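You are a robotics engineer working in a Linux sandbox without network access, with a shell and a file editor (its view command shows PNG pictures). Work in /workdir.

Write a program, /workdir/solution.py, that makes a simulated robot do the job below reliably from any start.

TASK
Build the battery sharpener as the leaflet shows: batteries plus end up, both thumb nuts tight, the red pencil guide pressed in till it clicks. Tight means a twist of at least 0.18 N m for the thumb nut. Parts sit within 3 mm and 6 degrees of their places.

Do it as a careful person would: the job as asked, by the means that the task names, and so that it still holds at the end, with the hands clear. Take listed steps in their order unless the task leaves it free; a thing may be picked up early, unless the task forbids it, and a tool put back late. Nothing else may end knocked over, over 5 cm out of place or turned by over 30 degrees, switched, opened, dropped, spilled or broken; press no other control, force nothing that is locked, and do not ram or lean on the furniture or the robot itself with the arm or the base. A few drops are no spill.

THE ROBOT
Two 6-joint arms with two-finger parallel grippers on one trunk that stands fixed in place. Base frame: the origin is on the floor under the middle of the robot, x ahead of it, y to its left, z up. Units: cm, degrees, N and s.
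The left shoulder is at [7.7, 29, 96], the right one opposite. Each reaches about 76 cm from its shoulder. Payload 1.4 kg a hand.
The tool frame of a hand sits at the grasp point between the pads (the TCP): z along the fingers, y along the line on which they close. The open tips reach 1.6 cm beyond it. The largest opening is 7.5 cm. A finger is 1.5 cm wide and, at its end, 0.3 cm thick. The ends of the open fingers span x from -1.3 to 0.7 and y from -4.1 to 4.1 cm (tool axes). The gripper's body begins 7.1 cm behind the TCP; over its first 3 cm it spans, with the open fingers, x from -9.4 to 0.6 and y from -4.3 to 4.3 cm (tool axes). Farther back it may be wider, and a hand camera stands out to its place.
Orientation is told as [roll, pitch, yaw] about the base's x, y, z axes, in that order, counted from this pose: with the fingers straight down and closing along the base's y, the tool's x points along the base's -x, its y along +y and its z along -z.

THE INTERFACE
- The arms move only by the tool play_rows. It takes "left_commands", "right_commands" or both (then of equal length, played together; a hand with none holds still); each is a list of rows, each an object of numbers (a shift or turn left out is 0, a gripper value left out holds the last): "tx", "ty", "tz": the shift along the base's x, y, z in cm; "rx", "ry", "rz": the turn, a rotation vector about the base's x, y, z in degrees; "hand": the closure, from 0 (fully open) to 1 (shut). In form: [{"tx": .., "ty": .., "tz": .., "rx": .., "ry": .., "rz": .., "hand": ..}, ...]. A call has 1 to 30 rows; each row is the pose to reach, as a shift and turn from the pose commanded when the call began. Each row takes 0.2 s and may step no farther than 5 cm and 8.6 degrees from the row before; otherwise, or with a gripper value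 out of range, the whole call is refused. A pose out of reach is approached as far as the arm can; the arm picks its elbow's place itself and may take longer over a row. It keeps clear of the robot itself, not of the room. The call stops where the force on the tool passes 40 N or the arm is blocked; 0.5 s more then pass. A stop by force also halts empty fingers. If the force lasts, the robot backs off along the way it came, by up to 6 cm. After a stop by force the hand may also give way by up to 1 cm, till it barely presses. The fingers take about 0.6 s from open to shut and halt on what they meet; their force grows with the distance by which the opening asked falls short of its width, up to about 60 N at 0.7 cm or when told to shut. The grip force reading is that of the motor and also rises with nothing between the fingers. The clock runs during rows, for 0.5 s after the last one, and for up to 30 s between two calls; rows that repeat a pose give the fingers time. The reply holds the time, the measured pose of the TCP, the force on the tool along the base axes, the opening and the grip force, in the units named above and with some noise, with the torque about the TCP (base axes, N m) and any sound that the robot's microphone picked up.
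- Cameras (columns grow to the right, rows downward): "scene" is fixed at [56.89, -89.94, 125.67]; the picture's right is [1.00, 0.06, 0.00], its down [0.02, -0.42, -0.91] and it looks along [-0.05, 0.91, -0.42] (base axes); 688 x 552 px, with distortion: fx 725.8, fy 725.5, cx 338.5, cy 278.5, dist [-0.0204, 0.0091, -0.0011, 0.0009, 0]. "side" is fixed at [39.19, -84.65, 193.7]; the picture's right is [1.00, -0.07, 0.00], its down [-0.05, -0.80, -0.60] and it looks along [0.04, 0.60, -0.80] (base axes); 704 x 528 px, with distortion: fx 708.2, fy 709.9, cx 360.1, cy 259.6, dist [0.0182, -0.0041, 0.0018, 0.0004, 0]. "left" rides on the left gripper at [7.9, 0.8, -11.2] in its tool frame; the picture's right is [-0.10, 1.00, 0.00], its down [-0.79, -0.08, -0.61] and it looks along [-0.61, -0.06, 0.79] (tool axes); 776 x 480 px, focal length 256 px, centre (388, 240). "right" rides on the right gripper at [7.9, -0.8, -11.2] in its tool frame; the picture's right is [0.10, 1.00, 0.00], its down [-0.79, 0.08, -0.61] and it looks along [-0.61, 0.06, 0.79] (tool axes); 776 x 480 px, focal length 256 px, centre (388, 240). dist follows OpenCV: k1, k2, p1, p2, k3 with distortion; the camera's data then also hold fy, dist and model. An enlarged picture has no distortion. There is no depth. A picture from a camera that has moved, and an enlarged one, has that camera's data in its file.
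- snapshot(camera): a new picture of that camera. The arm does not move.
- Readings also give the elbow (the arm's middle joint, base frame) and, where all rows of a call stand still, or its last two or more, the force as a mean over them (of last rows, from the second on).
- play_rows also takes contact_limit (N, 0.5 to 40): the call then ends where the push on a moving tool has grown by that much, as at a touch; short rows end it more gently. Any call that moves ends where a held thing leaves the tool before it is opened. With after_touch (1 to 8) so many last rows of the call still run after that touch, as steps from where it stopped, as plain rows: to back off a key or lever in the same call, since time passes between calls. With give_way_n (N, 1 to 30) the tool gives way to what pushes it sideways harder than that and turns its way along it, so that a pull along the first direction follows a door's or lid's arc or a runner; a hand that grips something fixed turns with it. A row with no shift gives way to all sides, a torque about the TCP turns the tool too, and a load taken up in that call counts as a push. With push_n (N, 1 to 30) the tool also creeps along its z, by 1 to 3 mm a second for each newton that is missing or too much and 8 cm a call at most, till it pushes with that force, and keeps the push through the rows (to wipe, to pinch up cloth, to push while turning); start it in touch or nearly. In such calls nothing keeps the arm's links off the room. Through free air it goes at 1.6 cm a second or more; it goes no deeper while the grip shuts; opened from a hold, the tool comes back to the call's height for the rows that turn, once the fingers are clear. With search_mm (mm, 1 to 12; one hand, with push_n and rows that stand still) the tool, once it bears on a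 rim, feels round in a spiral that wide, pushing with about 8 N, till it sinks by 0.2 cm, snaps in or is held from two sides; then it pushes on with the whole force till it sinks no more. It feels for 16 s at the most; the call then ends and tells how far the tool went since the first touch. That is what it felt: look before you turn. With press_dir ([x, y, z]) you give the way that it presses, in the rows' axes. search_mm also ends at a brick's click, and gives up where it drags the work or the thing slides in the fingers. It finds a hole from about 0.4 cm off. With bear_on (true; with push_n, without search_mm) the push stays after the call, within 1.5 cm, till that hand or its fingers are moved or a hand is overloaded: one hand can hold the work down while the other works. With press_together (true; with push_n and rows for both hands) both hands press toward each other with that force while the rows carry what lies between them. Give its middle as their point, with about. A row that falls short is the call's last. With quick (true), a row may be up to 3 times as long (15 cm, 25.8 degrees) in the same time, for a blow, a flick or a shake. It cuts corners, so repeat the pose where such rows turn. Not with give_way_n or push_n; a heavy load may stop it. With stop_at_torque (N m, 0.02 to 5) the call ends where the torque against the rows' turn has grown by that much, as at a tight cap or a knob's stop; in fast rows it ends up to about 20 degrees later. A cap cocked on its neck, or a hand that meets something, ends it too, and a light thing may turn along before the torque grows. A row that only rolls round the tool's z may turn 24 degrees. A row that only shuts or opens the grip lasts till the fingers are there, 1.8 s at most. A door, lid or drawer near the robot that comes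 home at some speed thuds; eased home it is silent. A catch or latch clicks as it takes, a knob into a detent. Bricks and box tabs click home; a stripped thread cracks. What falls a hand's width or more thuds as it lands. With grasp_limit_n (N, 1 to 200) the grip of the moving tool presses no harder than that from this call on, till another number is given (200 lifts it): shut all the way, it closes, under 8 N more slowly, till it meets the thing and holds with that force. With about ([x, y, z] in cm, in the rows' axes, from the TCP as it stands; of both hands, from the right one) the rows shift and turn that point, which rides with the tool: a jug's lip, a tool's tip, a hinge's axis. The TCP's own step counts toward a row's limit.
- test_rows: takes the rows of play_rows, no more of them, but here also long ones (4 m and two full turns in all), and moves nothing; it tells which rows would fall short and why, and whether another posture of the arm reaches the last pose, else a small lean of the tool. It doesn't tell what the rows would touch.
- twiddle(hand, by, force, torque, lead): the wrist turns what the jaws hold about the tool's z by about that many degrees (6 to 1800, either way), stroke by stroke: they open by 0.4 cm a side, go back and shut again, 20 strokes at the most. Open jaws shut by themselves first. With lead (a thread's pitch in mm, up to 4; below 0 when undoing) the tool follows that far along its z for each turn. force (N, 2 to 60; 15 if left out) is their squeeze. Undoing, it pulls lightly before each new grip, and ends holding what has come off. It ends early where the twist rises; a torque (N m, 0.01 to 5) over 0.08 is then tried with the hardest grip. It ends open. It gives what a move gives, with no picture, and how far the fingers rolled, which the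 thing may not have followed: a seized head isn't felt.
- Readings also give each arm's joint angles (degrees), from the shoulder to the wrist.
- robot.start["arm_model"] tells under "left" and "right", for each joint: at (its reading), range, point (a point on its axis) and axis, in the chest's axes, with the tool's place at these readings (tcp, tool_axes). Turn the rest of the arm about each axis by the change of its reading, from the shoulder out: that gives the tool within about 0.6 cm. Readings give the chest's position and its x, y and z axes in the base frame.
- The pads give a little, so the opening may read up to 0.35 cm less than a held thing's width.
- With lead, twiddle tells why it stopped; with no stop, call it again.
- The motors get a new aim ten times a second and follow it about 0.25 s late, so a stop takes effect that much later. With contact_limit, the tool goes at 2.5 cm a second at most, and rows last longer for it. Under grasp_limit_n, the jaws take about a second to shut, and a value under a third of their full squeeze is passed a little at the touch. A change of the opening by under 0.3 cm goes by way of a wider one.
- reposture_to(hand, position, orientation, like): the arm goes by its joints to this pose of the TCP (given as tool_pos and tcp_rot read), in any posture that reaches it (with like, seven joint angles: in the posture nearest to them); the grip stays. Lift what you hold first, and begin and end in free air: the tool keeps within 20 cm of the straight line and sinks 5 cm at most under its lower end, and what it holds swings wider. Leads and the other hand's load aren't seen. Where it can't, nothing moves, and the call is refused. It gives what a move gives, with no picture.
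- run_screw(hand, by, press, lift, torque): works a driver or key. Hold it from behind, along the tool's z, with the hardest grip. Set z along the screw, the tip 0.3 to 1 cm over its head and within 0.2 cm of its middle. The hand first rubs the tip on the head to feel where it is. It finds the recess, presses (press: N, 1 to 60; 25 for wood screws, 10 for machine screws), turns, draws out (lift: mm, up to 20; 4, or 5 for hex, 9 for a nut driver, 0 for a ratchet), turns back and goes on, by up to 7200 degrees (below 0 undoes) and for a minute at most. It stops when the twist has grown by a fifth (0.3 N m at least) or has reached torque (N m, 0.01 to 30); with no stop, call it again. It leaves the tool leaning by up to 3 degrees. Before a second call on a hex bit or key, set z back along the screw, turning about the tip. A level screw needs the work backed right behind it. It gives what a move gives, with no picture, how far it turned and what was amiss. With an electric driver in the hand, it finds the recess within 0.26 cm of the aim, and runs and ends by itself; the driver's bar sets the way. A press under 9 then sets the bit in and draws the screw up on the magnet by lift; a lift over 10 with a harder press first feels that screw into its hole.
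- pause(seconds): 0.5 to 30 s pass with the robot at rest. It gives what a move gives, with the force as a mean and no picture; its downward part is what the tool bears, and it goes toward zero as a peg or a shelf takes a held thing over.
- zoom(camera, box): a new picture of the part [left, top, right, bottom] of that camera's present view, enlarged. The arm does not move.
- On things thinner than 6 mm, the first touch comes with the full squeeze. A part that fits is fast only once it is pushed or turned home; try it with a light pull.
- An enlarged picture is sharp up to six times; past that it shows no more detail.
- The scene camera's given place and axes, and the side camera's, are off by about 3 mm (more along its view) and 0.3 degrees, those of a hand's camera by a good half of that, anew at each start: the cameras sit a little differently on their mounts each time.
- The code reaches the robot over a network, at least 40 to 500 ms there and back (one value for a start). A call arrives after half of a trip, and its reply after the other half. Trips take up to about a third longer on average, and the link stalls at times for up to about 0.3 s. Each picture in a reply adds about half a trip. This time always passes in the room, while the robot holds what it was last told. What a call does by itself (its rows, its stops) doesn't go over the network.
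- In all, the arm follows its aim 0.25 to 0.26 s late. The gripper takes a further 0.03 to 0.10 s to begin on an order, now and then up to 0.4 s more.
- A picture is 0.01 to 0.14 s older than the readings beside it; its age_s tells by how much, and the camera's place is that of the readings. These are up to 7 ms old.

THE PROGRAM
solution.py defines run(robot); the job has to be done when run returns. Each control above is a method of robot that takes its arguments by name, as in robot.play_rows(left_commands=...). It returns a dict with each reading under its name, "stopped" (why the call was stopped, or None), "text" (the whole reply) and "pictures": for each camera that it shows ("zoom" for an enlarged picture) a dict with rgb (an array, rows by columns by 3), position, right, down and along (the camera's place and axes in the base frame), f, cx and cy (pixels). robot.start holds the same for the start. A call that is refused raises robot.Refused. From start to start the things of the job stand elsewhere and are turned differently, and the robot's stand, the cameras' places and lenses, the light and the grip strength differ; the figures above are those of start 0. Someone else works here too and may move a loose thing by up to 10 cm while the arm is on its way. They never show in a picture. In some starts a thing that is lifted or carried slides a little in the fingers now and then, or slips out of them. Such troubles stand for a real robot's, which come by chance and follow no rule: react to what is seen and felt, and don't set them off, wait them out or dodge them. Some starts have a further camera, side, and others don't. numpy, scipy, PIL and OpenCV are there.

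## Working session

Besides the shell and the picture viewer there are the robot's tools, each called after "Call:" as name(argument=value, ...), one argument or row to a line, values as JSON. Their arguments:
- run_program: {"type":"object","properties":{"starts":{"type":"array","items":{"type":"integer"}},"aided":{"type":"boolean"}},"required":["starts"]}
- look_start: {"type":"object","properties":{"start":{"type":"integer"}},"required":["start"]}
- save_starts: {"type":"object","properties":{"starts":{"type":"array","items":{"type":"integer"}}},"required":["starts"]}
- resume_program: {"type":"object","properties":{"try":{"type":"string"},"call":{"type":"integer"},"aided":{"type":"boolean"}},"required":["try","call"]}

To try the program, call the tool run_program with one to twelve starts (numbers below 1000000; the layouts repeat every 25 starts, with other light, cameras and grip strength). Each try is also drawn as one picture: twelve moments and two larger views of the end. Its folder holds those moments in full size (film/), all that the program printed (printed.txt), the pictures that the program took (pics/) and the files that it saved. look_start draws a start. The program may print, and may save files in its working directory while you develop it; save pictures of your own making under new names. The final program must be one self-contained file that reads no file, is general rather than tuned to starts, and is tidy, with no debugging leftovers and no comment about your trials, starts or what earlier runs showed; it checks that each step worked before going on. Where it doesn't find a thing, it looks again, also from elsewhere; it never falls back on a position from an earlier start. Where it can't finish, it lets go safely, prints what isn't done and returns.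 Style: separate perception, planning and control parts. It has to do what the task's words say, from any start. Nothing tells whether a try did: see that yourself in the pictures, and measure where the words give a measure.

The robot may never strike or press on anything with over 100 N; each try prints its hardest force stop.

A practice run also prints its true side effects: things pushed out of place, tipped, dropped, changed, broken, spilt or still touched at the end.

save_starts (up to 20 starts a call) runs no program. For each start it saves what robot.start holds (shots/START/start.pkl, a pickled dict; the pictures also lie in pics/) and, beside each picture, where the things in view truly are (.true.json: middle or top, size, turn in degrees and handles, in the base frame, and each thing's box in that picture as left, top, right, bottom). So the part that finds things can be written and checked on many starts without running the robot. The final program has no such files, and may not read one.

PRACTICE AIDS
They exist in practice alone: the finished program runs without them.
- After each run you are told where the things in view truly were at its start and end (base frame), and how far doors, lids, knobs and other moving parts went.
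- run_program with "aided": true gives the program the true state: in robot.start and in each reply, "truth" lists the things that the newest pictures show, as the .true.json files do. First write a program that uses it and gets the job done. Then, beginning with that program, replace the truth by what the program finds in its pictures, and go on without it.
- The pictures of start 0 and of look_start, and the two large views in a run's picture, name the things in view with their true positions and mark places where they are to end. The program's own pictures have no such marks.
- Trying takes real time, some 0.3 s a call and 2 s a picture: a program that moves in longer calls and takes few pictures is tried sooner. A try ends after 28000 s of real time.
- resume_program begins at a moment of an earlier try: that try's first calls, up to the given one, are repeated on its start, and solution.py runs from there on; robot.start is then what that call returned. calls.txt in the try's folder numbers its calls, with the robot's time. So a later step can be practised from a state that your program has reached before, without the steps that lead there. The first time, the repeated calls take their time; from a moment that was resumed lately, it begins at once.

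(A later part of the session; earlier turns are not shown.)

```bash
cd /workdir; cat src/a_geometry.py src/b_models.py; cat dev/kit.py; cat dev/steps.sh dev/brief.sh dev/part.sh dev/build.py; ls shots runs
```

```text
import contextlib
import copy
import functools
import itertools
from collections import Counter, namedtuple

import cv2
import numpy as np
from scipy.spatial import ConvexHull
from scipy.spatial.transform import Rotation

cv2.setNumThreads(1)

# ======================================================================================
# Geometry (cm; degrees where a name says yaw or tilt, else radians)
# ======================================================================================

UP = np.array([0.0, 0.0, 1.0])
FINGERS_DOWN = np.diag([-1.0, 1.0, -1.0])


def turn(vector):
    """Rotation matrix of a rotation vector."""
    return cv2.Rodrigues(np.array(vector, float))[0]


def turn_vector(matrix):
    return Rotation.from_matrix(matrix).as_rotvec()


def unit(vector):
    return np.asarray(vector, float) / (np.linalg.norm(vector) + 1e-12)


def wrap(degrees):
    return (degrees + 180.0) % 360.0 - 180.0


def heading(vector):
    return float(np.degrees(np.arctan2(vector[1], vector[0])))


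def direction(yaw):
    return np.array([np.cos(np.radians(yaw)), np.sin(np.radians(yaw)), 0.0])


class Pose:
    """A rigid placement: position p and axes R."""

    def __init__(self, p=(0, 0, 0), R=None):
        self.p = np.array(p, float)
        self.R = np.eye(3) if R is None else np.array(R, float)

    def __matmul__(self, other):
        return Pose(self.p + self.R @ other.p, self.R @ other.R)

    def __call__(self, points):
        return np.asarray(points) @ self.R.T + self.p

    def inverse(self):
        return Pose(-self.R.T @ self.p, self.R.T)

    def shifted(self, shift):
        return Pose(self.p + shift, self.R)

    def lifted(self, height):
        return self.shifted(UP * height)

    def moved(self, twist, pivot=None):
        """Shifted by twist[:3] and turned by twist[3:] about the pivot (else its own origin)."""
        pivot = self.p if pivot is None else pivot
        R = turn(twist[3:])
        return Pose(pivot + twist[:3] + R @ (self.p - pivot), R @ self.R)

    def twist_to(self, other):
        return np.r_[other.p - self.p, turn_vector(other.R @ self.R.T)]

    @property
    def yaw(self):
        return heading(self.R[:, 0])

    @property
    def lean(self):
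        """Degrees between its z axis and the vertical."""
        return float(np.degrees(np.arccos(np.clip(self.R[2, 2], -1, 1))))


def upright(p, yaw=0.0):
    return Pose(p, turn(UP * np.radians(yaw)))


def tool_pose(p, yaw, tilt):
    """Fingers closing level, leaning by tilt from straight down toward the heading yaw."""
    return Pose(p, turn(UP * np.radians(yaw)) @ turn([0, -np.radians(tilt), 0]) @ FINGERS_DOWN)


def yaw_and_tilt(tool):
    yaw = heading(tool.R[:, 1]) - 90.0
    return wrap(yaw), float(np.degrees(np.arctan2(tool.R[:, 2] @ direction(yaw), -tool.R[2, 2])))


def proper(axes):
    """The rotation matrix nearest to rounded axes (columns)."""
    u, _, vt = np.linalg.svd(np.array(axes, float))
    return u @ vt
from a_geometry import *
# ======================================================================================
# Models: the parts, each with its origin at the middle of its foot, and the gripper
# ======================================================================================

# Solids hide things, are kept clear of, and have a paint.
Tube = namedtuple("Tube", "bore radius z0 z1 paint x y", defaults=(0, 0))
Box = namedtuple("Box", "half_x half_y z0 z1 paint x y", defaults=(0, 0))
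# Edges are what a picture shows of a shape.
Rim = namedtuple("Rim", "radius z x y", defaults=(0, 0))
Flanks = namedtuple("Flanks", "radius z0 z1 x y", defaults=(0, 0))
Line = namedtuple("Line", "a b")
Teeth = namedtuple("Teeth", "count root tip root_share tip_share z")
Shape = namedtuple("Shape", "solids edges")


def polyline(*corners):
    return [Line(a, b) for a, b in zip(corners, corners[1:])]


def frame(half_x, half_y, z):
    return polyline(*[(a * half_x, b * half_y, z) for a, b in ((1, 1), (-1, 1), (-1, -1), (1, -1), (1, 1))])


def posts(half_x, half_y, z0, z1):
    return [Line((x, y, z0), (x, y, z1)) for x in (-half_x, half_x) for y in (-half_y, half_y)]


POST, DRIVE_PIN, IDLER_PIN = (-8.2, 0.0), (-4.4, 0.0), (-0.5, 0.0)
RODS = ((2.4, 3.6), (2.4, -3.6))
WELLS = ((6.6, 2.2), (6.6, -2.2))
PINS = ((POST, 4.4), (DRIVE_PIN, 3.3), (IDLER_PIN, 3.2), (RODS[0], 12.1), (RODS[1], 12.1))
DECK_X, MOTOR_X = -2.6, 1.5
COLLAR_X = MOTOR_X - DECK_X

SHAPES = {
    "base": Shape(
        [Box(9.5, 5, 0.3, 1.42, "blue"), Box(9.35, 4.85, 1.42, 1.6, "blue"), Box(9.3, 4.8, 0, 0.3, "black"),
         *[Tube(0, 0.3, 1.6, top, "steel", *xy) for xy, top in PINS],
         *[Tube(1.34, 1.66, 1.6, 3.58, "black", *xy) for xy in WELLS]],
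        [*frame(9.45, 4.93, 1.46), *frame(9.5, 5, 0.4),
         *[Flanks(0.295, 1.8, top - (1.3 if top > 10 else 0.3), *xy) for xy, top in PINS],
         *[edge for xy in RODS for edge in (Rim(0.295, 10.87, *xy), Flanks(0.285, 11.0, 11.95, *xy), Rim(0.2, 12.1, *xy))],
         *[edge for xy in WELLS for edge in (Rim(1.66, 1.63, *xy), Rim(1.63, 3.55, *xy), Rim(1.34, 3.45, *xy),
                                             Flanks(1.66, 1.65, 3.5, *xy))]]),
    "drive gear": Shape(
        [Tube(0, 2.4, 0, 0.68, "white"), Tube(0, 0.8, 0.68, 2.75, "white"), Tube(0, 0.49, 2.75, 3.5, "white")],
        [Teeth(50, 2.385, 2.6, 0.63, 0.33, 0.68), Rim(0.8, 0.68), Rim(0.8, 1.93), Rim(0.78, 2.74), Flanks(0.8, 0.7, 2.7),
         Flanks(0.49, 2.78, 3.3), Rim(0.49, 2.76)]),
    "idler gear": Shape(
        [Tube(0.33, 1.3, 0, 0.67, "orange"), Tube(0.33, 0.65, 0.67, 1.68, "orange")],
        [Teeth(28, 1.285, 1.5, 0.63, 0.33, 0.67), Rim(0.65, 0.67), Rim(0.63, 1.66), Rim(0.33, 1.68), Flanks(0.65, 0.7, 1.6)]),
    "spacer": Shape(
        [Tube(0.33, 0.7, 0, 2, "black")],
        [Rim(0.7, 0.04), Rim(0.7, 1.95), Rim(0.66, 2), Rim(0.42, 2), Rim(0.335, 1.91), Flanks(0.7, 0.05, 1.95)]),
    "gear deck": Shape(
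        [Box(6.4, 4.4, 0, 0.35, "grey"), Tube(1.43, 1.74, 0.35, 1.83, "grey", COLLAR_X)],
        [*frame(6.4, 4.4, 0.35), *frame(6.4, 4.4, 0), Rim(0.85, 0.35, DRIVE_PIN[0] - DECK_X),
         *[Rim(0.35, 0.35, x - DECK_X, y) for x, y in (POST, *RODS)],
         Rim(1.74, 0.35, COLLAR_X), Rim(1.72, 1.8, COLLAR_X), Rim(1.43, 1.71, COLLAR_X), Flanks(1.74, 0.35, 1.75, COLLAR_X)]),
    "motor": Shape(
        [Tube(0, 0.6, 0, 2.2, "brass"), Tube(0, 1.4, 2.2, 5.65, "shaded"), Tube(0, 1.4, 5.65, 6.15, "black"),
         Tube(0, 0.4, 6.15, 6.4, "brass")],
        [Flanks(1.4, 2.35, 6.1), Rim(1.4, 2.27), Rim(1.4, 5.64), Rim(1.37, 6.15), Rim(0.4, 6.4)]),
    "motor block": Shape(
        [Box(2.75, 2.75, 0, 2.8, "wood")],
        [*frame(2.75, 2.75, 2.8), *frame(2.75, 2.75, 0), *posts(2.75, 2.75, 0.1, 2.7)]),
    "cutter head": Shape(
        [Tube(0, 1.3, 0, 1.08, "steel"), Tube(0, 1.1, 1.08, 4.4, "shaded"), Tube(0, 1.3, 4.4, 5.24, "steel"),
         Tube(0.42, 0.8, 5.24, 6, "steel")],
        [Rim(1.3, 0.03), Rim(1.28, 1.06), Flanks(1.3, 0.05, 1.0), Rim(1.3, 4.43), Rim(1.28, 5.22), Flanks(1.3, 4.45, 5.2),
         Rim(0.8, 5.24), Rim(0.78, 5.98), Rim(0.56, 6), Rim(0.415, 5.85), Flanks(0.8, 5.3, 5.95)]),
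    "shavings cup": Shape(
        [Tube(2.48, 2.8, 0, 5.38, "smoke"), Tube(1.35, 2.8, 0, 0.3, "smoke")],
        [Rim(2.8, 0.03), Rim(2.78, 5.36), Rim(2.48, 5.36), Flanks(2.8, 0.05, 5.3)]),
    "ring gear": Shape(
        [Tube(1.45, 2.42, 0, 0.65, "black"), Tube(1.45, 2.8, 0.65, 1.4, "black")],
        [Rim(2.8, 0.67), Rim(2.78, 1.38), Flanks(2.8, 0.7, 1.35)]),
    "battery": Shape(
        [Tube(0, 1.31, 0, 3.33, "green"), Tube(0, 1.31, 3.33, 4.7, "label"), Tube(0, 1.22, 4.7, 4.84, "steel"),
         Tube(0, 0.345, 4.84, 5, "steel")],
        [Rim(1.31, 0.2), Rim(1.31, 3.33), Rim(1.31, 4.67), Rim(1.215, 4.84), Rim(0.345, 5), Rim(0.345, 4.84),
         Flanks(1.31, 0.2, 4.6)]),
    "hood": Shape(
        [Box(9.5, 4.9, 0, 9.04, "blue"), Box(9.5, 5, 9.04, 9.3, "white"), Tube(0.98, 1.78, 9.3, 10.9, "blue", DRIVE_PIN[0])],
        [*frame(9.5, 5, 9.3), *frame(9.5, 5, 9.04), *frame(9.5, 4.9, 0), *posts(9.47, 4.87, 0.2, 8.9),
         *[Rim(0.365, 9.3, *xy) for xy in RODS], Rim(1.78, 9.3, DRIVE_PIN[0]), Rim(1.76, 10.88, DRIVE_PIN[0]),
         Rim(0.975, 10.81, DRIVE_PIN[0]), Flanks(1.78, 9.3, 10.8, DRIVE_PIN[0])]),
    "thumb nut": Shape(
        [Tube(0.33, 0.9, 0, 0.38, "brass"), Tube(0.33, 1.24, 0.38, 1.48, "brass")],
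        [Teeth(30, 1.23, 1.3, 0.65, 0.35, 1.48), Teeth(30, 1.23, 1.3, 0.65, 0.35, 0.38), Rim(0.336, 1.48),
         Flanks(1.3, 0.42, 1.44)]),
    "pencil guide": Shape(
        [Tube(0, 0.95, 0, 0.94, "red"), Tube(0.45, 1.4, 0.94, 1.9, "red")],
        [Rim(0.95, 0.05), Flanks(0.95, 0.1, 0.9), Rim(1.4, 0.96), Rim(1.38, 1.88), Rim(0.8, 1.9), Flanks(1.4, 1.0, 1.85)]),
    "rod's tip": Shape([Tube(0, 0.29, 0, 1.2, "steel")], [Flanks(0.285, 0.1, 1.05), Rim(0.285, 1.1), Rim(0.2, 1.2)]),
    "leaflet": Shape(
        [Box(21, 14.85, -0.4, 0, "print", 0, 14.85)],
        polyline((-21, 0, 0), (21, 0, 0), (21, 29.7, 0), (-21, 29.7, 0), (-21, 0, 0))),
    "leaflet's foot": Shape([Box(21, 8, 0, 0.3, "white", 0, 8.5)], []),
    "fingertip": Shape(
        [Box(0.4, 0.05, 0, 1.2, "black", 0, 0.15)],
        polyline((-1.95, 0.01, -0.06), (-0.48, 0.01, 1.57), (0.56, 0.01, 1.59), (0.64, 0.27, 1.61), (0.64, 0.76, -1.19),
                 (0.68, 1.58, -3.2))),
    "robot's beam": Shape([Box(13.5, 44, 78.5, 85.2, "black", 3.3), Tube(0, 3, 85.2, 150, "black", -5),
                           *[Tube(0, 5, 85.2, 100, "black", 6, y) for y in (30, -30)]], []),
}
LEAFLET_SLANT = Pose(UP * 0.3, turn([np.radians(60), 0, 0]))

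# Where a part is gripped: radius, the band of heights that the fingers may touch, squeeze (N), axes to choose from.
Grip = namedtuple("Grip", "radius floor top force axes", defaults=(((0, 0),),))
GRIPS = {
    "base": Grip(0.3, 9.4, 12.0, 60, RODS),
    "idler gear": Grip(0.65, 0.95, 1.65, 30),
    "drive gear": Grip(0.8, 1.0, 2.7, 30),
    "spacer": Grip(0.7, 0.55, 1.95, 30),
    "gear deck": Grip(1.74, 0.6, 1.8, 60, ((COLLAR_X, 0),)),
    "cutter head": Grip(1.3, 3.7, 5.2, 30),
    "motor": Grip(1.4, 4.3, 6.1, 30),
    "shavings cup": Grip(2.8, 3.4, 5.3, 25),
    "ring gear": Grip(2.8, 0.6, 1.38, 30),
    "battery": Grip(1.31, 2.8, 4.7, 30),
    "hood": Grip(1.78, 9.55, 10.85, 60, ((DRIVE_PIN[0], 0),)),
    "thumb nut": Grip(1.3, 0.5, 1.45, 30),
    "pencil guide": Grip(1.4, 1.05, 1.85, 40),
}
WEIGHTS = {"base": 8.0, "hood": 3.0}  # N; the other parts are light
# The heights over their seats at which these parts may be let go.
DROPS = {"spacer": np.arange(0, 3.6, 0.5), "gear deck": (0, 0.5, 1.0), "thumb nut": (0.55,), "pencil guide": (0.45,)}
# The leans at which a part may rest once it has fallen over, and the lean from which it rocks back upright when let go.
FALLEN = {"spacer": (90,), "cutter head": (90,), "motor": (90,), "battery": (90,), "shavings cup": (90, 180),
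          "thumb nut": (90, 180), "pencil guide": (65, 90, 180)}
ROCKS_BACK = {"spacer": 20, "cutter head": 10, "motor": 0, "battery": 15, "shavings cup": 20, "thumb nut": 20, "pencil guide": 15}
TURNED_PARTS = {"base", "gear deck", "hood", "motor block", "leaflet"}  # the others are round

# The leaflet's steps. A seat is the part's foot on the base; gates are the heights above it at
# which the part meets a pin or a bore on its way down; the mate is the part that leads it there.
Step = namedtuple("Step", "kind seat gates mate")
STEPS = [
    Step("idler gear", (*IDLER_PIN, 1.6), (1.6,), "base"),
    Step("drive gear", (*DRIVE_PIN, 1.6), (1.7,), "base"),
    Step("spacer", (*POST, 1.6), (2.8,), "base"),
    *[Step("spacer", (*rod, 1.6), (10.5,), "base") for rod in RODS],
    Step("gear deck", (DECK_X, 0, 3.6), (8.5, 7.3, 1.5), "base"),
    Step("cutter head", (*DRIVE_PIN, 4.35), (0.75,), "drive gear"),
    Step("motor", (MOTOR_X, 0, 1.7), (3.7, 1.5), "gear deck"),
    Step("shavings cup", (*DRIVE_PIN, 3.95), (6.4, 1.5), "cutter head"),
    Step("ring gear", (*DRIVE_PIN, 8.68), (1.7, 0.9), "shavings cup"),
    *[Step("battery", (*well, 1.6), (2.0,), "base") for well in WELLS],
    Step("hood", (0, 0, 1.6), (10.5, 2.4, 1.5), "base"),
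    *[Step("thumb nut", (*rod, 10.9), (1.2,), "hood") for rod in RODS],
    Step("pencil guide", (*DRIVE_PIN, 11.56), (0.94,), "hood"),
]
STEP_OF = {step.kind: step for step in STEPS}


class Body:
    """A shape at a pose; riders are the bodies that go where it goes."""

    def __init__(self, kind, pose):
        self.kind, self.pose, self.shape, self.riders = kind, pose, SHAPES[kind], []

    def at(self, pose):
        return Body(self.kind, pose)

    @property
    def corners(self):
        """Corners of the boxes round its solids."""
        return self.pose(np.vstack([bounds(solid) for solid in self.shape.solids]))

    @property
    def height(self):
        return max(solid.z1 for solid in self.shape.solids)

    @property
    def middle(self):
        return self.pose(UP * self.height / 2)

    @property
    def fallen(self):
        return self.kind in FALLEN and self.pose.lean > 40


BEAM = Body("robot's beam", Pose())
TABLE_HEIGHT = 74.0  # give or take what the survey finds


def half_sizes(solid):
    return solid[:2] if isinstance(solid, Box) else (solid.radius, solid.radius)


def bounds(solid):
    a, b = half_sizes(solid)
    return np.array(list(itertools.product((solid.x - a, solid.x + a), (solid.y - b, solid.y + b), (solid.z0, solid.z1))))


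def on_spot(kind, axes):
    """A round part's pose with these axes, relative to the spot of the table under its middle."""
    solids, (sine, cosine) = SHAPES[kind].solids, (np.hypot(*axes[:2, 2]), axes[2, 2])
    lowest = min(z * cosine - solid.radius * sine for solid in solids for z in (solid.z0, solid.z1))
    return Pose(np.r_[-axes[:2, 2] * Body(kind, Pose()).height / 2, -lowest], axes)


def rests_of(kind):
    """The poses in which a part may rest on a spot, upright first; one that has fallen points along the spot's x."""
    return [Pose(), *(on_spot(kind, turn([0, np.radians(lean), 0])) for lean in FALLEN.get(kind, ()))]


@functools.lru_cache(None)
def ball_round(kind):
    corners = Body(kind, Pose()).corners
    middle = (corners.min(0) + corners.max(0)) / 2
    return middle, np.linalg.norm(corners - middle, axis=1).max()


class Convex:
    """A convex piece: its corners, and its faces as rows (normal, offset), positive outside."""

    def __init__(self, corners, faces=None):
        self.corners = np.array(corners, float)
        self.faces = np.unique(ConvexHull(self.corners).equations.round(5), axis=0) if faces is None else faces

    def at(self, pose, grown=0.0):
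        normals = self.faces[:, :3] @ pose.R.T
        return Convex(pose(self.corners), np.c_[normals, self.faces[:, 3] - normals @ pose.p - grown])


def block(xs, ys, zs):
    return Convex(list(itertools.product(xs, ys, zs)))


def prism(radius, zs, x=0.0, y=0.0):
    return Convex([1.04 * radius * direction(a) + (x, y, z) for a in range(15, 360, 30) for z in zs])


def finger(sign, sections):
    """A piece of a finger of the shut gripper, from its sections (z, least x, greatest x, thickness)."""
    return Convex([(x, sign * y, z) for z, back, front, thick in sections for x in (back, front) for y in (0, thick)])


FINGER_SECTIONS = ((1.62, -0.55, 0.63, 0.3), (0.3, -1.75, 0.68, 0.53), (-1.2, -3.3, 0.7, 0.8), (-3.2, -6.0, 0.8, 1.7),
                   (-4.8, -10.0, 1.1, 2.6), (-7.1, -10.0, 1.2, 2.6))
FINGERS = [(sign, finger(sign, FINGER_SECTIONS[a:b])) for sign in (1, -1) for a, b in ((0, 3), (2, 4), (3, 6))]
CAMERA_CASE = Convex([(x, y, z) for x, z in ((8.8, -10.5), (7.0, -11.9), (8.6, -14.0), (10.4, -12.55)) for y in (-2.2, 2.2)])
PALM = [block((-9.4, 0.8), (-4.3, 4.3), (-10.1, -6.4)), prism(3.2, (-23, -10), x=-4.4),
        block((-1.5, 7.5), (-1.0, 1.0), (-14.2, -11.8)), CAMERA_CASE]
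PAD = np.array([(x, 0, z) for z in np.linspace(-0.3, 1.6, 14) for x in np.linspace(max(-1.5, 0.9 * z - 1.92), 0.6, 9)])
MOST_OPEN = 7.5


def finger_pieces(opening):
    return [piece.at(Pose((0, sign * opening / 2, 0))) for sign, piece in FINGERS]


@functools.lru_cache(None)
def hull_of(solid):
    return Convex(bounds(solid)) if isinstance(solid, Box) else prism(solid.radius, (solid.z0, solid.z1), solid.x, solid.y)
"""Development helpers: logging, overlays, world seeded from the truth."""
import os
os.environ.setdefault('OMP_NUM_THREADS','1');os.environ.setdefault('OPENBLAS_NUM_THREADS','1')
import sys;sys.path[:0]=['/workdir/src','/workdir/dev']
import builtins,pickle,time,json,glob,ctypes
try:
    _c=ctypes.CDLL('libc.so.6');_c.mallopt(-1,1<<25);_c.mallopt(-3,1<<25)
except Exception: pass
import numpy as np
from PIL import Image
np.set_printoptions(precision=2,suppress=True,linewidth=250)
T0=time.time();LOG=[None];COUNT=[0];CALLS=[0]
def log(*a):
    builtins.print('[%4d c%d]'%(time.time()-T0,CALLS[0]),*[('%.2f'%x if isinstance(x,(float,np.floating)) else x) for x in a],file=LOG[0] or sys.stdout,flush=True)
def trace(h,goal,n,opt):
    e=goal.twist_to(h.pose)
    snd=h.heard and 'HEARD '+h.heard
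    log('   .',h.side[0],n,'to',goal.p,'err',e[:3],'%.1fdeg'%np.degrees(np.linalg.norm(e[3:])),'F',h.force.round(0),'T',h.torque,'w',h.opening,opt or '',h.stopped or '',snd or '')
def show(tag,view,bodies,others=()):
    from c_vision import outline
    im=(255*(view.rgb/255)**.7).astype(np.uint8)
    for b in bodies:
        l=outline(view,[b],[o for o in [*bodies,*others] if o is not b],b.pose.p,5)
        for u,v in np.rint(l.pixels).astype(int): im[v,u]=(255,255,0)
    COUNT[0]+=1;os.makedirs('ov',exist_ok=True)
    Image.fromarray(im[::-1,::-1] if im.shape[1]==776 else im).save('ov/%03d_%s.jpg'%(COUNT[0],tag.replace(' ','_')),quality=90)
    return COUNT[0]
builtins.log=log;builtins.trace=trace;builtins.show=show
class Counting:
    def __init__(s,robot): s._r=robot;s.start=robot.start;s.Refused=robot.Refused;s.last=robot.start
    def __getattr__(s,k):
        f=getattr(s._r,k)
        def g(**kw):
            r=f(**kw);CALLS[0]+=1;s.last=r;return r
        return g
KIND={'sharpener base':'base','sharpener hood':'hood'}
def truth_of(st):
    T={}
    for f in glob.glob('/workdir/shots/%d/pics/*.true.json'%st):
        for t in json.load(open(f))['things']: T[t['name'],tuple(t['centre'])]=t
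    return list(T.values())
def bodies_of(truth):
    from b_models import Body,upright
    return [Body(KIND.get(t['name'],t['name']),upright([*t['centre'][:2],t['foot_top_z'][0]],t['yaw'])) for t in truth]
class Fake:
    Refused=Exception
    def __init__(s,st): s.start=pickle.load(open('/workdir/shots/%d/start.pkl'%st,'rb'))
def keep(tag,world,views,close,thing):
    COUNT[0]+=1
    pack=lambda vs:[(v.rgb,v.focal,v.centre,v.pose,v.screens) for v in vs]
    pickle.dump((world,pack(views),pack(close),thing),open('%s_%03d.pkl'%(tag,COUNT[0]),'wb'))
builtins.keep=keep
#!/bin/bash
# one line per plan / trouble
grep "==\|DAB\|STUCK\|SETBACK\|Error\|AFTER\|##### end" $1/log.txt | sed -e 's/^\[ *[0-9]* //' -e 's/\] / /' | awk '/DAB/{printf "d%s",$3;next} /STUCK/{printf " S%s@%s",$3,$4;next} /AFTER/{sub(/^c[0-9]+ AFTER [a-z ]+/,"");printf " A:%s",$0;next} {printf "\n%s",$0} END{print ""}' | sed -e 's/  */ /g' | cut -c1-${2:-220}
#!/bin/bash
# brief.sh run [from_call]
grep -v "^\[.*\]    \. " $1/log.txt | grep -v "held \|standing\|####" | sed -e 's/base shift \[[^]]*\]//' | awk -v f=${2:-0} '{c=$0; sub(/^\[ *[0-9]+ c/,"",c); if (c+0>=f || $0 !~ /^\[/) print}' | cut -c1-${3:-150}
#!/bin/bash
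# part.sh run from to [grep -v pattern]
awk -v f=$2 -v t=$3 '{c=$0; sub(/^\[ *[0-9]+ c/,"",c); if (c+0>=f && c+0<t) print}' $1/log.txt | grep -v "${4:-frame q\|held }" | sed -e 's/^\[ *[0-9]* //' -e "s/{'contact_limit': 20}//" -e 's/  */ /g' -e 's/\[ /[/g' -e 's/ \]/]/g' | cut -c1-${5:-170}
#!/usr/bin/env python3
"""Joins the parts into one program."""
import re,sys
parts='a_geometry b_models c_vision d_detect e_chain e_survey f_plan g_hand h_job'.split()
out=[open('/workdir/src/head.txt').read().rstrip('\n')]
for i,p in enumerate(parts):
    lines=[l.rstrip('\n') for l in open('/workdir/src/%s.py'%p) if not re.match(r'from [a-h]_\w+ import \*',l) and not l.rstrip().endswith('# dev')]
    out.append(('\n\n' if i else '\n')+'\n'.join(lines).strip('\n'))
open(sys.argv[1],'w').write('\n'.join(out)+'\n')
runs:
020_start1
021_start0
021_start10
021_start2
021_start3
021_start4
021_start8
021_start9
022_start3
022_start5
023_start0
023_start10
023_start2
023_start4
023_start6
023_start7
023_start8
023_start9
024_start0
024_start1
024_start10
024_start11
024_start12
024_start2
024_start6
024_start9

shots:
0
1
10
11
12
2
3
4
5
6
7
8
9
```

```bash
cd /workdir; sed -n 15,66p src/g_hand.py; cat src/d_detect.py
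```

```text
class Hand:
    """Poses given to and told by a hand are true ones; read and aim are in the robot's own reckoning."""

    def __init__(self, robot, side, world):
        self.robot, self.side, self.world, self.chain = robot, side, world, Chain(robot.start, side)
        self.clicks, self.bad_poses = 0, []
        self.note(robot.start)
        self.aim, self.closure, self.held, self.hang = self.read, 0.0, None, 0.0
        self.lens = robot.start["pictures"][side]
        self.mount = self.told_mount = self.read.inverse() @ camera_pose(self.lens)

    def note(self, reply):
        side = self.side
        turned = Rotation.from_euler("xyz", reply[f"{side}_tcp_rot"], degrees=True).as_matrix()
        self.read = Pose(reply[f"{side}_tool_pos"], turned @ FINGERS_DOWN)
        self.force = np.array(reply.get(f"{side}_mean force", reply[f"{side}_ft_force"]))
        self.torque, self.opening = np.array(reply[f"{side}_torque"]), reply[f"{side}_grip_width"]
        self.stopped, self.heard = reply.get("stopped"), str(reply.get("heard") or "")
        self.clicks += "snap" in self.heard or "click" in self.heard

    @property
    def pose(self):
        return self.chain.true_pose(self.read)

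    @property
    def aimed(self):
        return self.chain.true_pose(self.aim)

    @property
    def pressing(self):
        """How far the hand is kept above where it would hang free; a cm is some 10 N."""
        return max(0.0, self.pose.p[2] - self.aimed.p[2] - self.hang)

    @property
    def slipped(self):
        return self.held is not None and self.opening < 0.5 * grip_width(self.held.kind, self.held.pose.inverse())

    def play(self, poses, closures=None, **options):
        """Goes through the poses, a row for each; tells whether it got to the end."""
        readings = [self.chain.reading_for(pose) for pose in poses]
        closures = [self.closure] * len(poses) if closures is None else closures
        for first in range(0, len(readings), 30):
            rows = []
            for reading, closure in zip(readings[first:first + 30], closures[first:]):
                twist = self.aim.twist_to(reading)
                rows.append(dict(zip(("tx", "ty", "tz", "rx", "ry", "rz", "hand"),
                                     map(float, (*twist[:3], *np.degrees(twist[3:]), closure)))))
            try:
                self.note(self.robot.play_rows(**{f"{self.side}_commands": rows}, **options))
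            except self.robot.Refused as refusal:
from c_vision import *
# ======================================================================================
# Perception, part 2: finding things on the table by their paint
# ======================================================================================

# Mean and spread of log(red / green), log(blue / green) and log brightness, each less the table's.
PAINTS = {
    "table": ((0, 0, -0.2), (0.035, 0.04, 0.35)),
    "blue": ((0.03, 0.9, -0.9), (0.13, 0.2, 0.55)),
    "white": ((0.32, 0.12, 0.6), (0.05, 0.07, 0.22)),
    "print": ((0.3, 0.14, 0.35), (0.06, 0.08, 0.4)),
    "grey": ((0.3, 0.16, 0.0), (0.05, 0.045, 0.35)),
    "label": ((0.27, 0.14, 0.0), (0.07, 0.06, 0.35)),
    "steel": ((0.3, 0.07, -0.3), (0.08, 0.1, 0.4)),
    "shaded": ((0.3, 0.03, -0.95), (0.11, 0.11, 0.55)),
    "black": ((0.22, 0.1, -1.6), (0.11, 0.09, 0.4)),
    "smoke": ((0.31, -0.05, -0.95), (0.07, 0.05, 0.25)),
    "green": ((-0.7, -0.55, -1.2), (0.2, 0.15, 0.4)),
    "orange": ((1.08, -0.75, -0.5), (0.13, 0.2, 0.35)),
    "red": ((1.8, 0.0, -1.05), (0.24, 0.14, 0.4)),
    "wood": ((0.61, -0.43, -0.34), (0.06, 0.11, 0.27)),
    "brass": ((0.55, -1.0, -0.75), (0.09, 0.2, 0.42)),
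}
TABLE_TONE = (-0.24, -0.27, 4.45)  # stands in where a picture shows too little of the table
ROUGHLY = (1.5, 1.5, 0.6, 0.015, 0.015, 0.12)  # how far a thing found by its paint may seem off
PRESENT = 0.56
# After how many degrees the bulk of a thing that isn't round looks the same again.
TURNS_ALIKE = {"base": 180, "hood": 180, "gear deck": 180, "motor block": 90, "leaflet": 360}
CELL = 0.5
CELLS = np.dstack(np.meshgrid(np.arange(0, 108, CELL), np.arange(-72, 72, CELL), indexing="ij"))
ANYWHERE = ConvexHull(CELLS[::20, ::20].reshape(-1, 2)).equations


@functools.lru_cache(12)
def tones_of(view):
    """The three measures of PAINTS for each pixel."""
    red, green, blue = np.log(cv2.GaussianBlur(view.rgb.astype(np.float32), (0, 0), 0.7) + 6).transpose(2, 0, 1)
    tones = np.array([red - green, blue - green, (red + green + blue) / 3])
    table = tones[:, (tones[0] > -0.6) & (tones[0] < -0.12) & (tones[1] < -0.08) & (tones[2] > 3.6)]
    return np.float16(tones - (np.median(table, axis=1) if table.shape[1] > 2000 else np.array(TABLE_TONE))[:, None, None])


@functools.lru_cache(36)
def likeness(view, paint):
    """For each pixel, from 0 to 1, how like the paint it is."""
    tones = np.float32(tones_of(view))
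    off = sum(((tone - mean) / spread) ** 2 for tone, mean, spread in zip(tones, *PAINTS[paint])) / 10
    like = (1 if paint == "table" else 1 - likeness(view, "table")) / (1 + off * off * off)
    if paint == "print":  # paper is told from a wall by what is printed on it
        marks = np.clip(cv2.morphologyEx(tones[2], cv2.MORPH_BLACKHAT, np.ones((7, 7))) - 0.08, 0, 0.2)
        like = like * np.minimum(1, 150 * cv2.blur(marks * like, (25, 25)))
    return like


def evidence_of(view, bodies):
    """For each pixel, how much it speaks for the bodies' paints, above all the first, or against them."""
    likes = [likeness(view, paint) for paint in dict.fromkeys(s.paint for body in bodies for s in body.shape.solids)]
    return np.maximum(likes[0], 0.5 * np.max(likes, axis=0)) - 0.3 - 0.7 * likeness(view, "table")


def ray_ends(view, pixels, table):
    """Rays through the pixels, and the multiple of each that reaches the table's plane."""
    rays = view.rays(pixels)
    return rays, (view.pose.p[2] - table) / np.maximum(-rays[:, 2], 0.05)


def beyond(edges, points):
    """How far outside the table's edges the points lie."""
    return (points[..., :2] @ edges[:, :2].T + edges[:, 2]).max(-1)


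@functools.lru_cache(12)
def unscreened(view):
    """A mask of the pixels that don't show the robot."""
    grid = np.dstack(np.meshgrid(*[np.arange(1.5, size, 4) for size in view.size]))
    rays, lengths = ray_ends(view, grid.reshape(-1, 2), TABLE_HEIGHT)
    hidden = hidden_from(view.pose.p, view.pose.p + rays * lengths[:, None], [BEAM], view.screens, -0.3)
    return cv2.resize(np.uint8(~hidden).reshape(grid.shape[:2]), tuple(map(int, view.size)))


def cells_at(height, cells=CELLS):
    return np.dstack([cells, np.full(cells.shape[:2], height)])


def cell_map(view, height):
    """The homography from a cell at this height (column, row) to its pixel."""
    lens = np.array([[view.focal, 0, view.centre[0] - 0.5], [0, view.focal, view.centre[1] - 0.5], [0, 0, 1]])
    return lens @ view.pose.R.T @ np.c_[(0, CELL, 0), (CELL, 0, 0), (*CELLS[0, 0], height) - view.pose.p]


def laid_flat(view, image, height):
    """An image as it falls on the cells at this height; 0 where they are out of view."""
    mapping, (rows, columns) = cell_map(view, height), CELLS.shape[:2]
    ahead = np.add.outer(mapping[2, 1] * np.arange(rows), mapping[2, 0] * np.arange(columns)) > 2 - mapping[2, 2]
    return ahead * cv2.warpPerspective(image, mapping, (columns, rows), flags=cv2.INTER_LINEAR | cv2.WARP_INVERSE_MAP)


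def pixel_weights(view, bodies, table, top):
    """Nothing where a pixel shows the bodies or the robot, and little where no cell of the table top lies behind it."""
    weights = 0.25 + 0.75 * cv2.warpPerspective(np.float32(top), cell_map(view, table), tuple(map(int, view.size)))
    for body in bodies:
        for solid in body.shape.solids:
            pixels, depths = view.project(body.pose(hull_of(solid).corners))
            if depths.min() > 2:
                outline_pixels = cv2.convexHull(np.int32(pixels.round()))
                cv2.polylines(cv2.fillConvexPoly(weights, outline_pixels, 0), [outline_pixels], True, 0, 3)
    return weights * unscreened(view)


def find_table(views, height):
    """The edges of the table top as far as it is seen, as rows (normal, offset) that are positive outside."""
    green = np.max([laid_flat(view, likeness(view, "table"), height) for view in views], axis=0) > 0.5
    patches = cv2.connectedComponents(cv2.morphologyEx(np.uint8(green), cv2.MORPH_OPEN, np.ones((5, 5))))[1]
    sizes = np.bincount(patches.ravel(), patches.ravel() > 0)
    if sizes.max() < 2000:
        return ANYWHERE
    rim = cv2.convexHull(np.float32(CELLS[(sizes > 0.1 * sizes.max())[patches]]))
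    return ConvexHull(cv2.approxPolyDP(rim, 0.6, True)[:, 0]).equations


def contains(body, points, grown=0.1):
    local, inside = body.pose.inverse()(points), False
    for solid in body.shape.solids:
        off = np.abs(local[..., :2] - (solid.x, solid.y))
        radius = np.linalg.norm(off, axis=-1)
        across = (off - solid[:2]).max(-1) if isinstance(solid, Box) else np.maximum(radius - solid.radius, solid.bore - radius)
        inside = inside | ((across < grown) & (local[..., 2] > solid.z0 - grown) & (local[..., 2] < solid.z1 + grown))
    return inside


def sweep(views, masks, model, table, yaws):
    """For each yaw and cell, the evidence that the model stands there, gathered over level slices of it."""
    corners = np.vstack([body.corners for body in model])
    span = CELL * np.arange(-(count := int(np.linalg.norm(corners[:, :2], axis=1).max() / CELL) + 1), count + 1)
    patch = np.dstack(np.meshgrid(span, span, indexing="ij"))
    images = [evidence_of(view, model) * mask for view, mask in zip(views, masks)]
    scores, area = np.zeros((len(yaws), *CELLS.shape[:2]), np.float32), np.zeros(len(yaws))
    for height in corners[:, 2].max() * np.array([0.1, 0.35, 0.6, 0.9]):
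        flats = [laid_flat(view, image, table + height) for view, image in zip(views, images)]
        flat = sum(flats) + sum(cv2.dilate(flat, None) for flat in flats)
        for i, yaw in enumerate(yaws):
            points = upright((0, 0, 0), -yaw)(cells_at(height, patch))
            section = np.float32(np.any([contains(body, points) for body in model], axis=0))
            scores[i] += cv2.filter2D(flat, -1, section, borderType=cv2.BORDER_CONSTANT)
            area[i] += section.sum()
    return scores / area[:, None, None]


def paint_match(view, bodies, others, table, play=0.7):
    """How well, up to 1, the picture shows the bodies' paints with none of them round about, and what the view counts for.

    The bodies may be off by the play (cm).
    """
    pixels, depths = view.project(np.vstack([body.corners for body in bodies]))
    scale = view.scale_at(bodies[0].pose.p)
    low, high = pixels.min(0) - 0.8 * scale, pixels.max(0) + 0.8 * scale
    if depths.min() < 3 or (high < 0).any() or (low > view.size).any():
        return 0.0, 0.0
    pixels = np.dstack(np.meshgrid(*np.linspace(low, high, 28).T)).reshape(-1, 2)
    rays, lengths = ray_ends(view, pixels, table)
    paints = np.full(len(pixels), "table", object)
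    for body in bodies:
        origin, local = body.pose.inverse()(view.pose.p), rays @ body.pose.R
        for solid in body.shape.solids:
            hits = first_hit(solid, origin, local)
            paints[hits < lengths], lengths = solid.paint, np.minimum(hits, lengths)
    shown = view.shows(pixels, 9 + lengths) & ~hidden_from(view.pose.p, view.pose.p + rays * lengths[:, None], others, view.screens)
    own = paints != "table"
    if (shown & own).sum() < 0.2 * own.sum() + 1:
        return 0.0, 0.0
    shifts = play * scale * np.array(list(itertools.product(np.linspace(-1, 1, 7), repeat=2)))
    total, weights = 0.0, 0.0
    for paint in set(paints[shown]):
        spots = pixels[shown & (paints == paint)][:, None] + shifts
        likes = pick_pixels(likeness(view, paint), spots)
        if paint == "table":
            likes = np.maximum(likes, 0.7 - np.max([pick_pixels(likeness(view, p), spots) for p in set(paints[own])], axis=0))
        total, weights = total + likes.sum(0) / len(likes) ** 0.5, weights + len(likes) ** 0.5
    return float(total.max() / weights), shown[own].mean() * min(1.0, scale / 8)


def presence(views, bodies, others, table):
    """The paint match over all views, and what they count for together."""
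    matches, weights = np.transpose([paint_match(view, bodies, others, table) for view in views])
    return (matches @ weights + 0.3 * 0.4) / (weights.sum() + 0.3), weights.sum()


def placed(model, pose):
    return [body.at(pose @ body.pose) for body in model]


def turn_alike(body):
    return 180 if body.fallen and body.pose.lean < 170 else TURNS_ALIKE.get(body.kind, 10)


def candidates(views, model, others, table, edges, near):
    """Some upright poses on free cells of the table at which the model may stand."""
    kind, depths = model[0].kind, -beyond(edges, CELLS)
    yaws = np.arange(0, turn_alike(model[0]), 10)
    scores = sweep(views, [pixel_weights(view, others, table, depths > 0.5) for view in views], model, table, yaws)
    radius = min(3.0, *half_sizes(model[0].shape.solids[0]))
    scores[:, depths < radius - 0.5] = -np.inf
    for body in others:
        taken = np.abs(CELLS - body.pose.p[:2]).max(2) < 2 * ball_round(body.kind)[1] + radius
        taken[taken] = contains(body, cells_at(table + 0.5)[taken], radius)
        scores[:, taken] = -np.inf
    if near is not None:
        scores -= 0.004 * len(views) * np.linalg.norm(CELLS - near[:2], axis=2)
    found = []
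    for _ in range(8):
        i, *cell = np.unravel_index(scores.argmax(), scores.shape)
        found.append(upright((*CELLS[tuple(cell)], table), yaws[i]))
        close = np.linalg.norm(CELLS - found[-1].p[:2], axis=2) < max(2.5, 0.4 * ball_round(kind)[1])
        scores[(abs(wrap(yaws - yaws[i])) < 25)[:, None, None] & close] = -np.inf
    return found


def locate(views, model, others, table, edges, near=None):
    """The likeliest pose of a model on the table, if need be near a point, and its presence there."""
    flips = [upright((0, 0, 0), yaw) for yaw in ((0, 180) if turn_alike(model[0]) == 180 else (0,))]
    poses = [pose @ flip for pose in candidates(views, model, others, table, edges, near) for flip in flips]
    scores = np.array([presence(views, placed(model, pose), others, table)[0] for pose in poses])
    best = np.argmax(scores - [0 if near is None else 0.004 * np.linalg.norm(pose.p - near) for pose in poses])
    if len(flips) == 1 or model[0].fallen:
        return poses[best], scores[best]
    both = [poses[best] @ flip for flip in flips]
    seen = [[sight([view], placed(model[:1], way), others + placed(model[1:], way), ROUGHLY, 1.5) for way in both] for view in views]
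    return both[np.argmax(np.sum([[one.quality * one.count ** 0.5 for one in pair] for pair in seen], axis=0))], scores[best]
```

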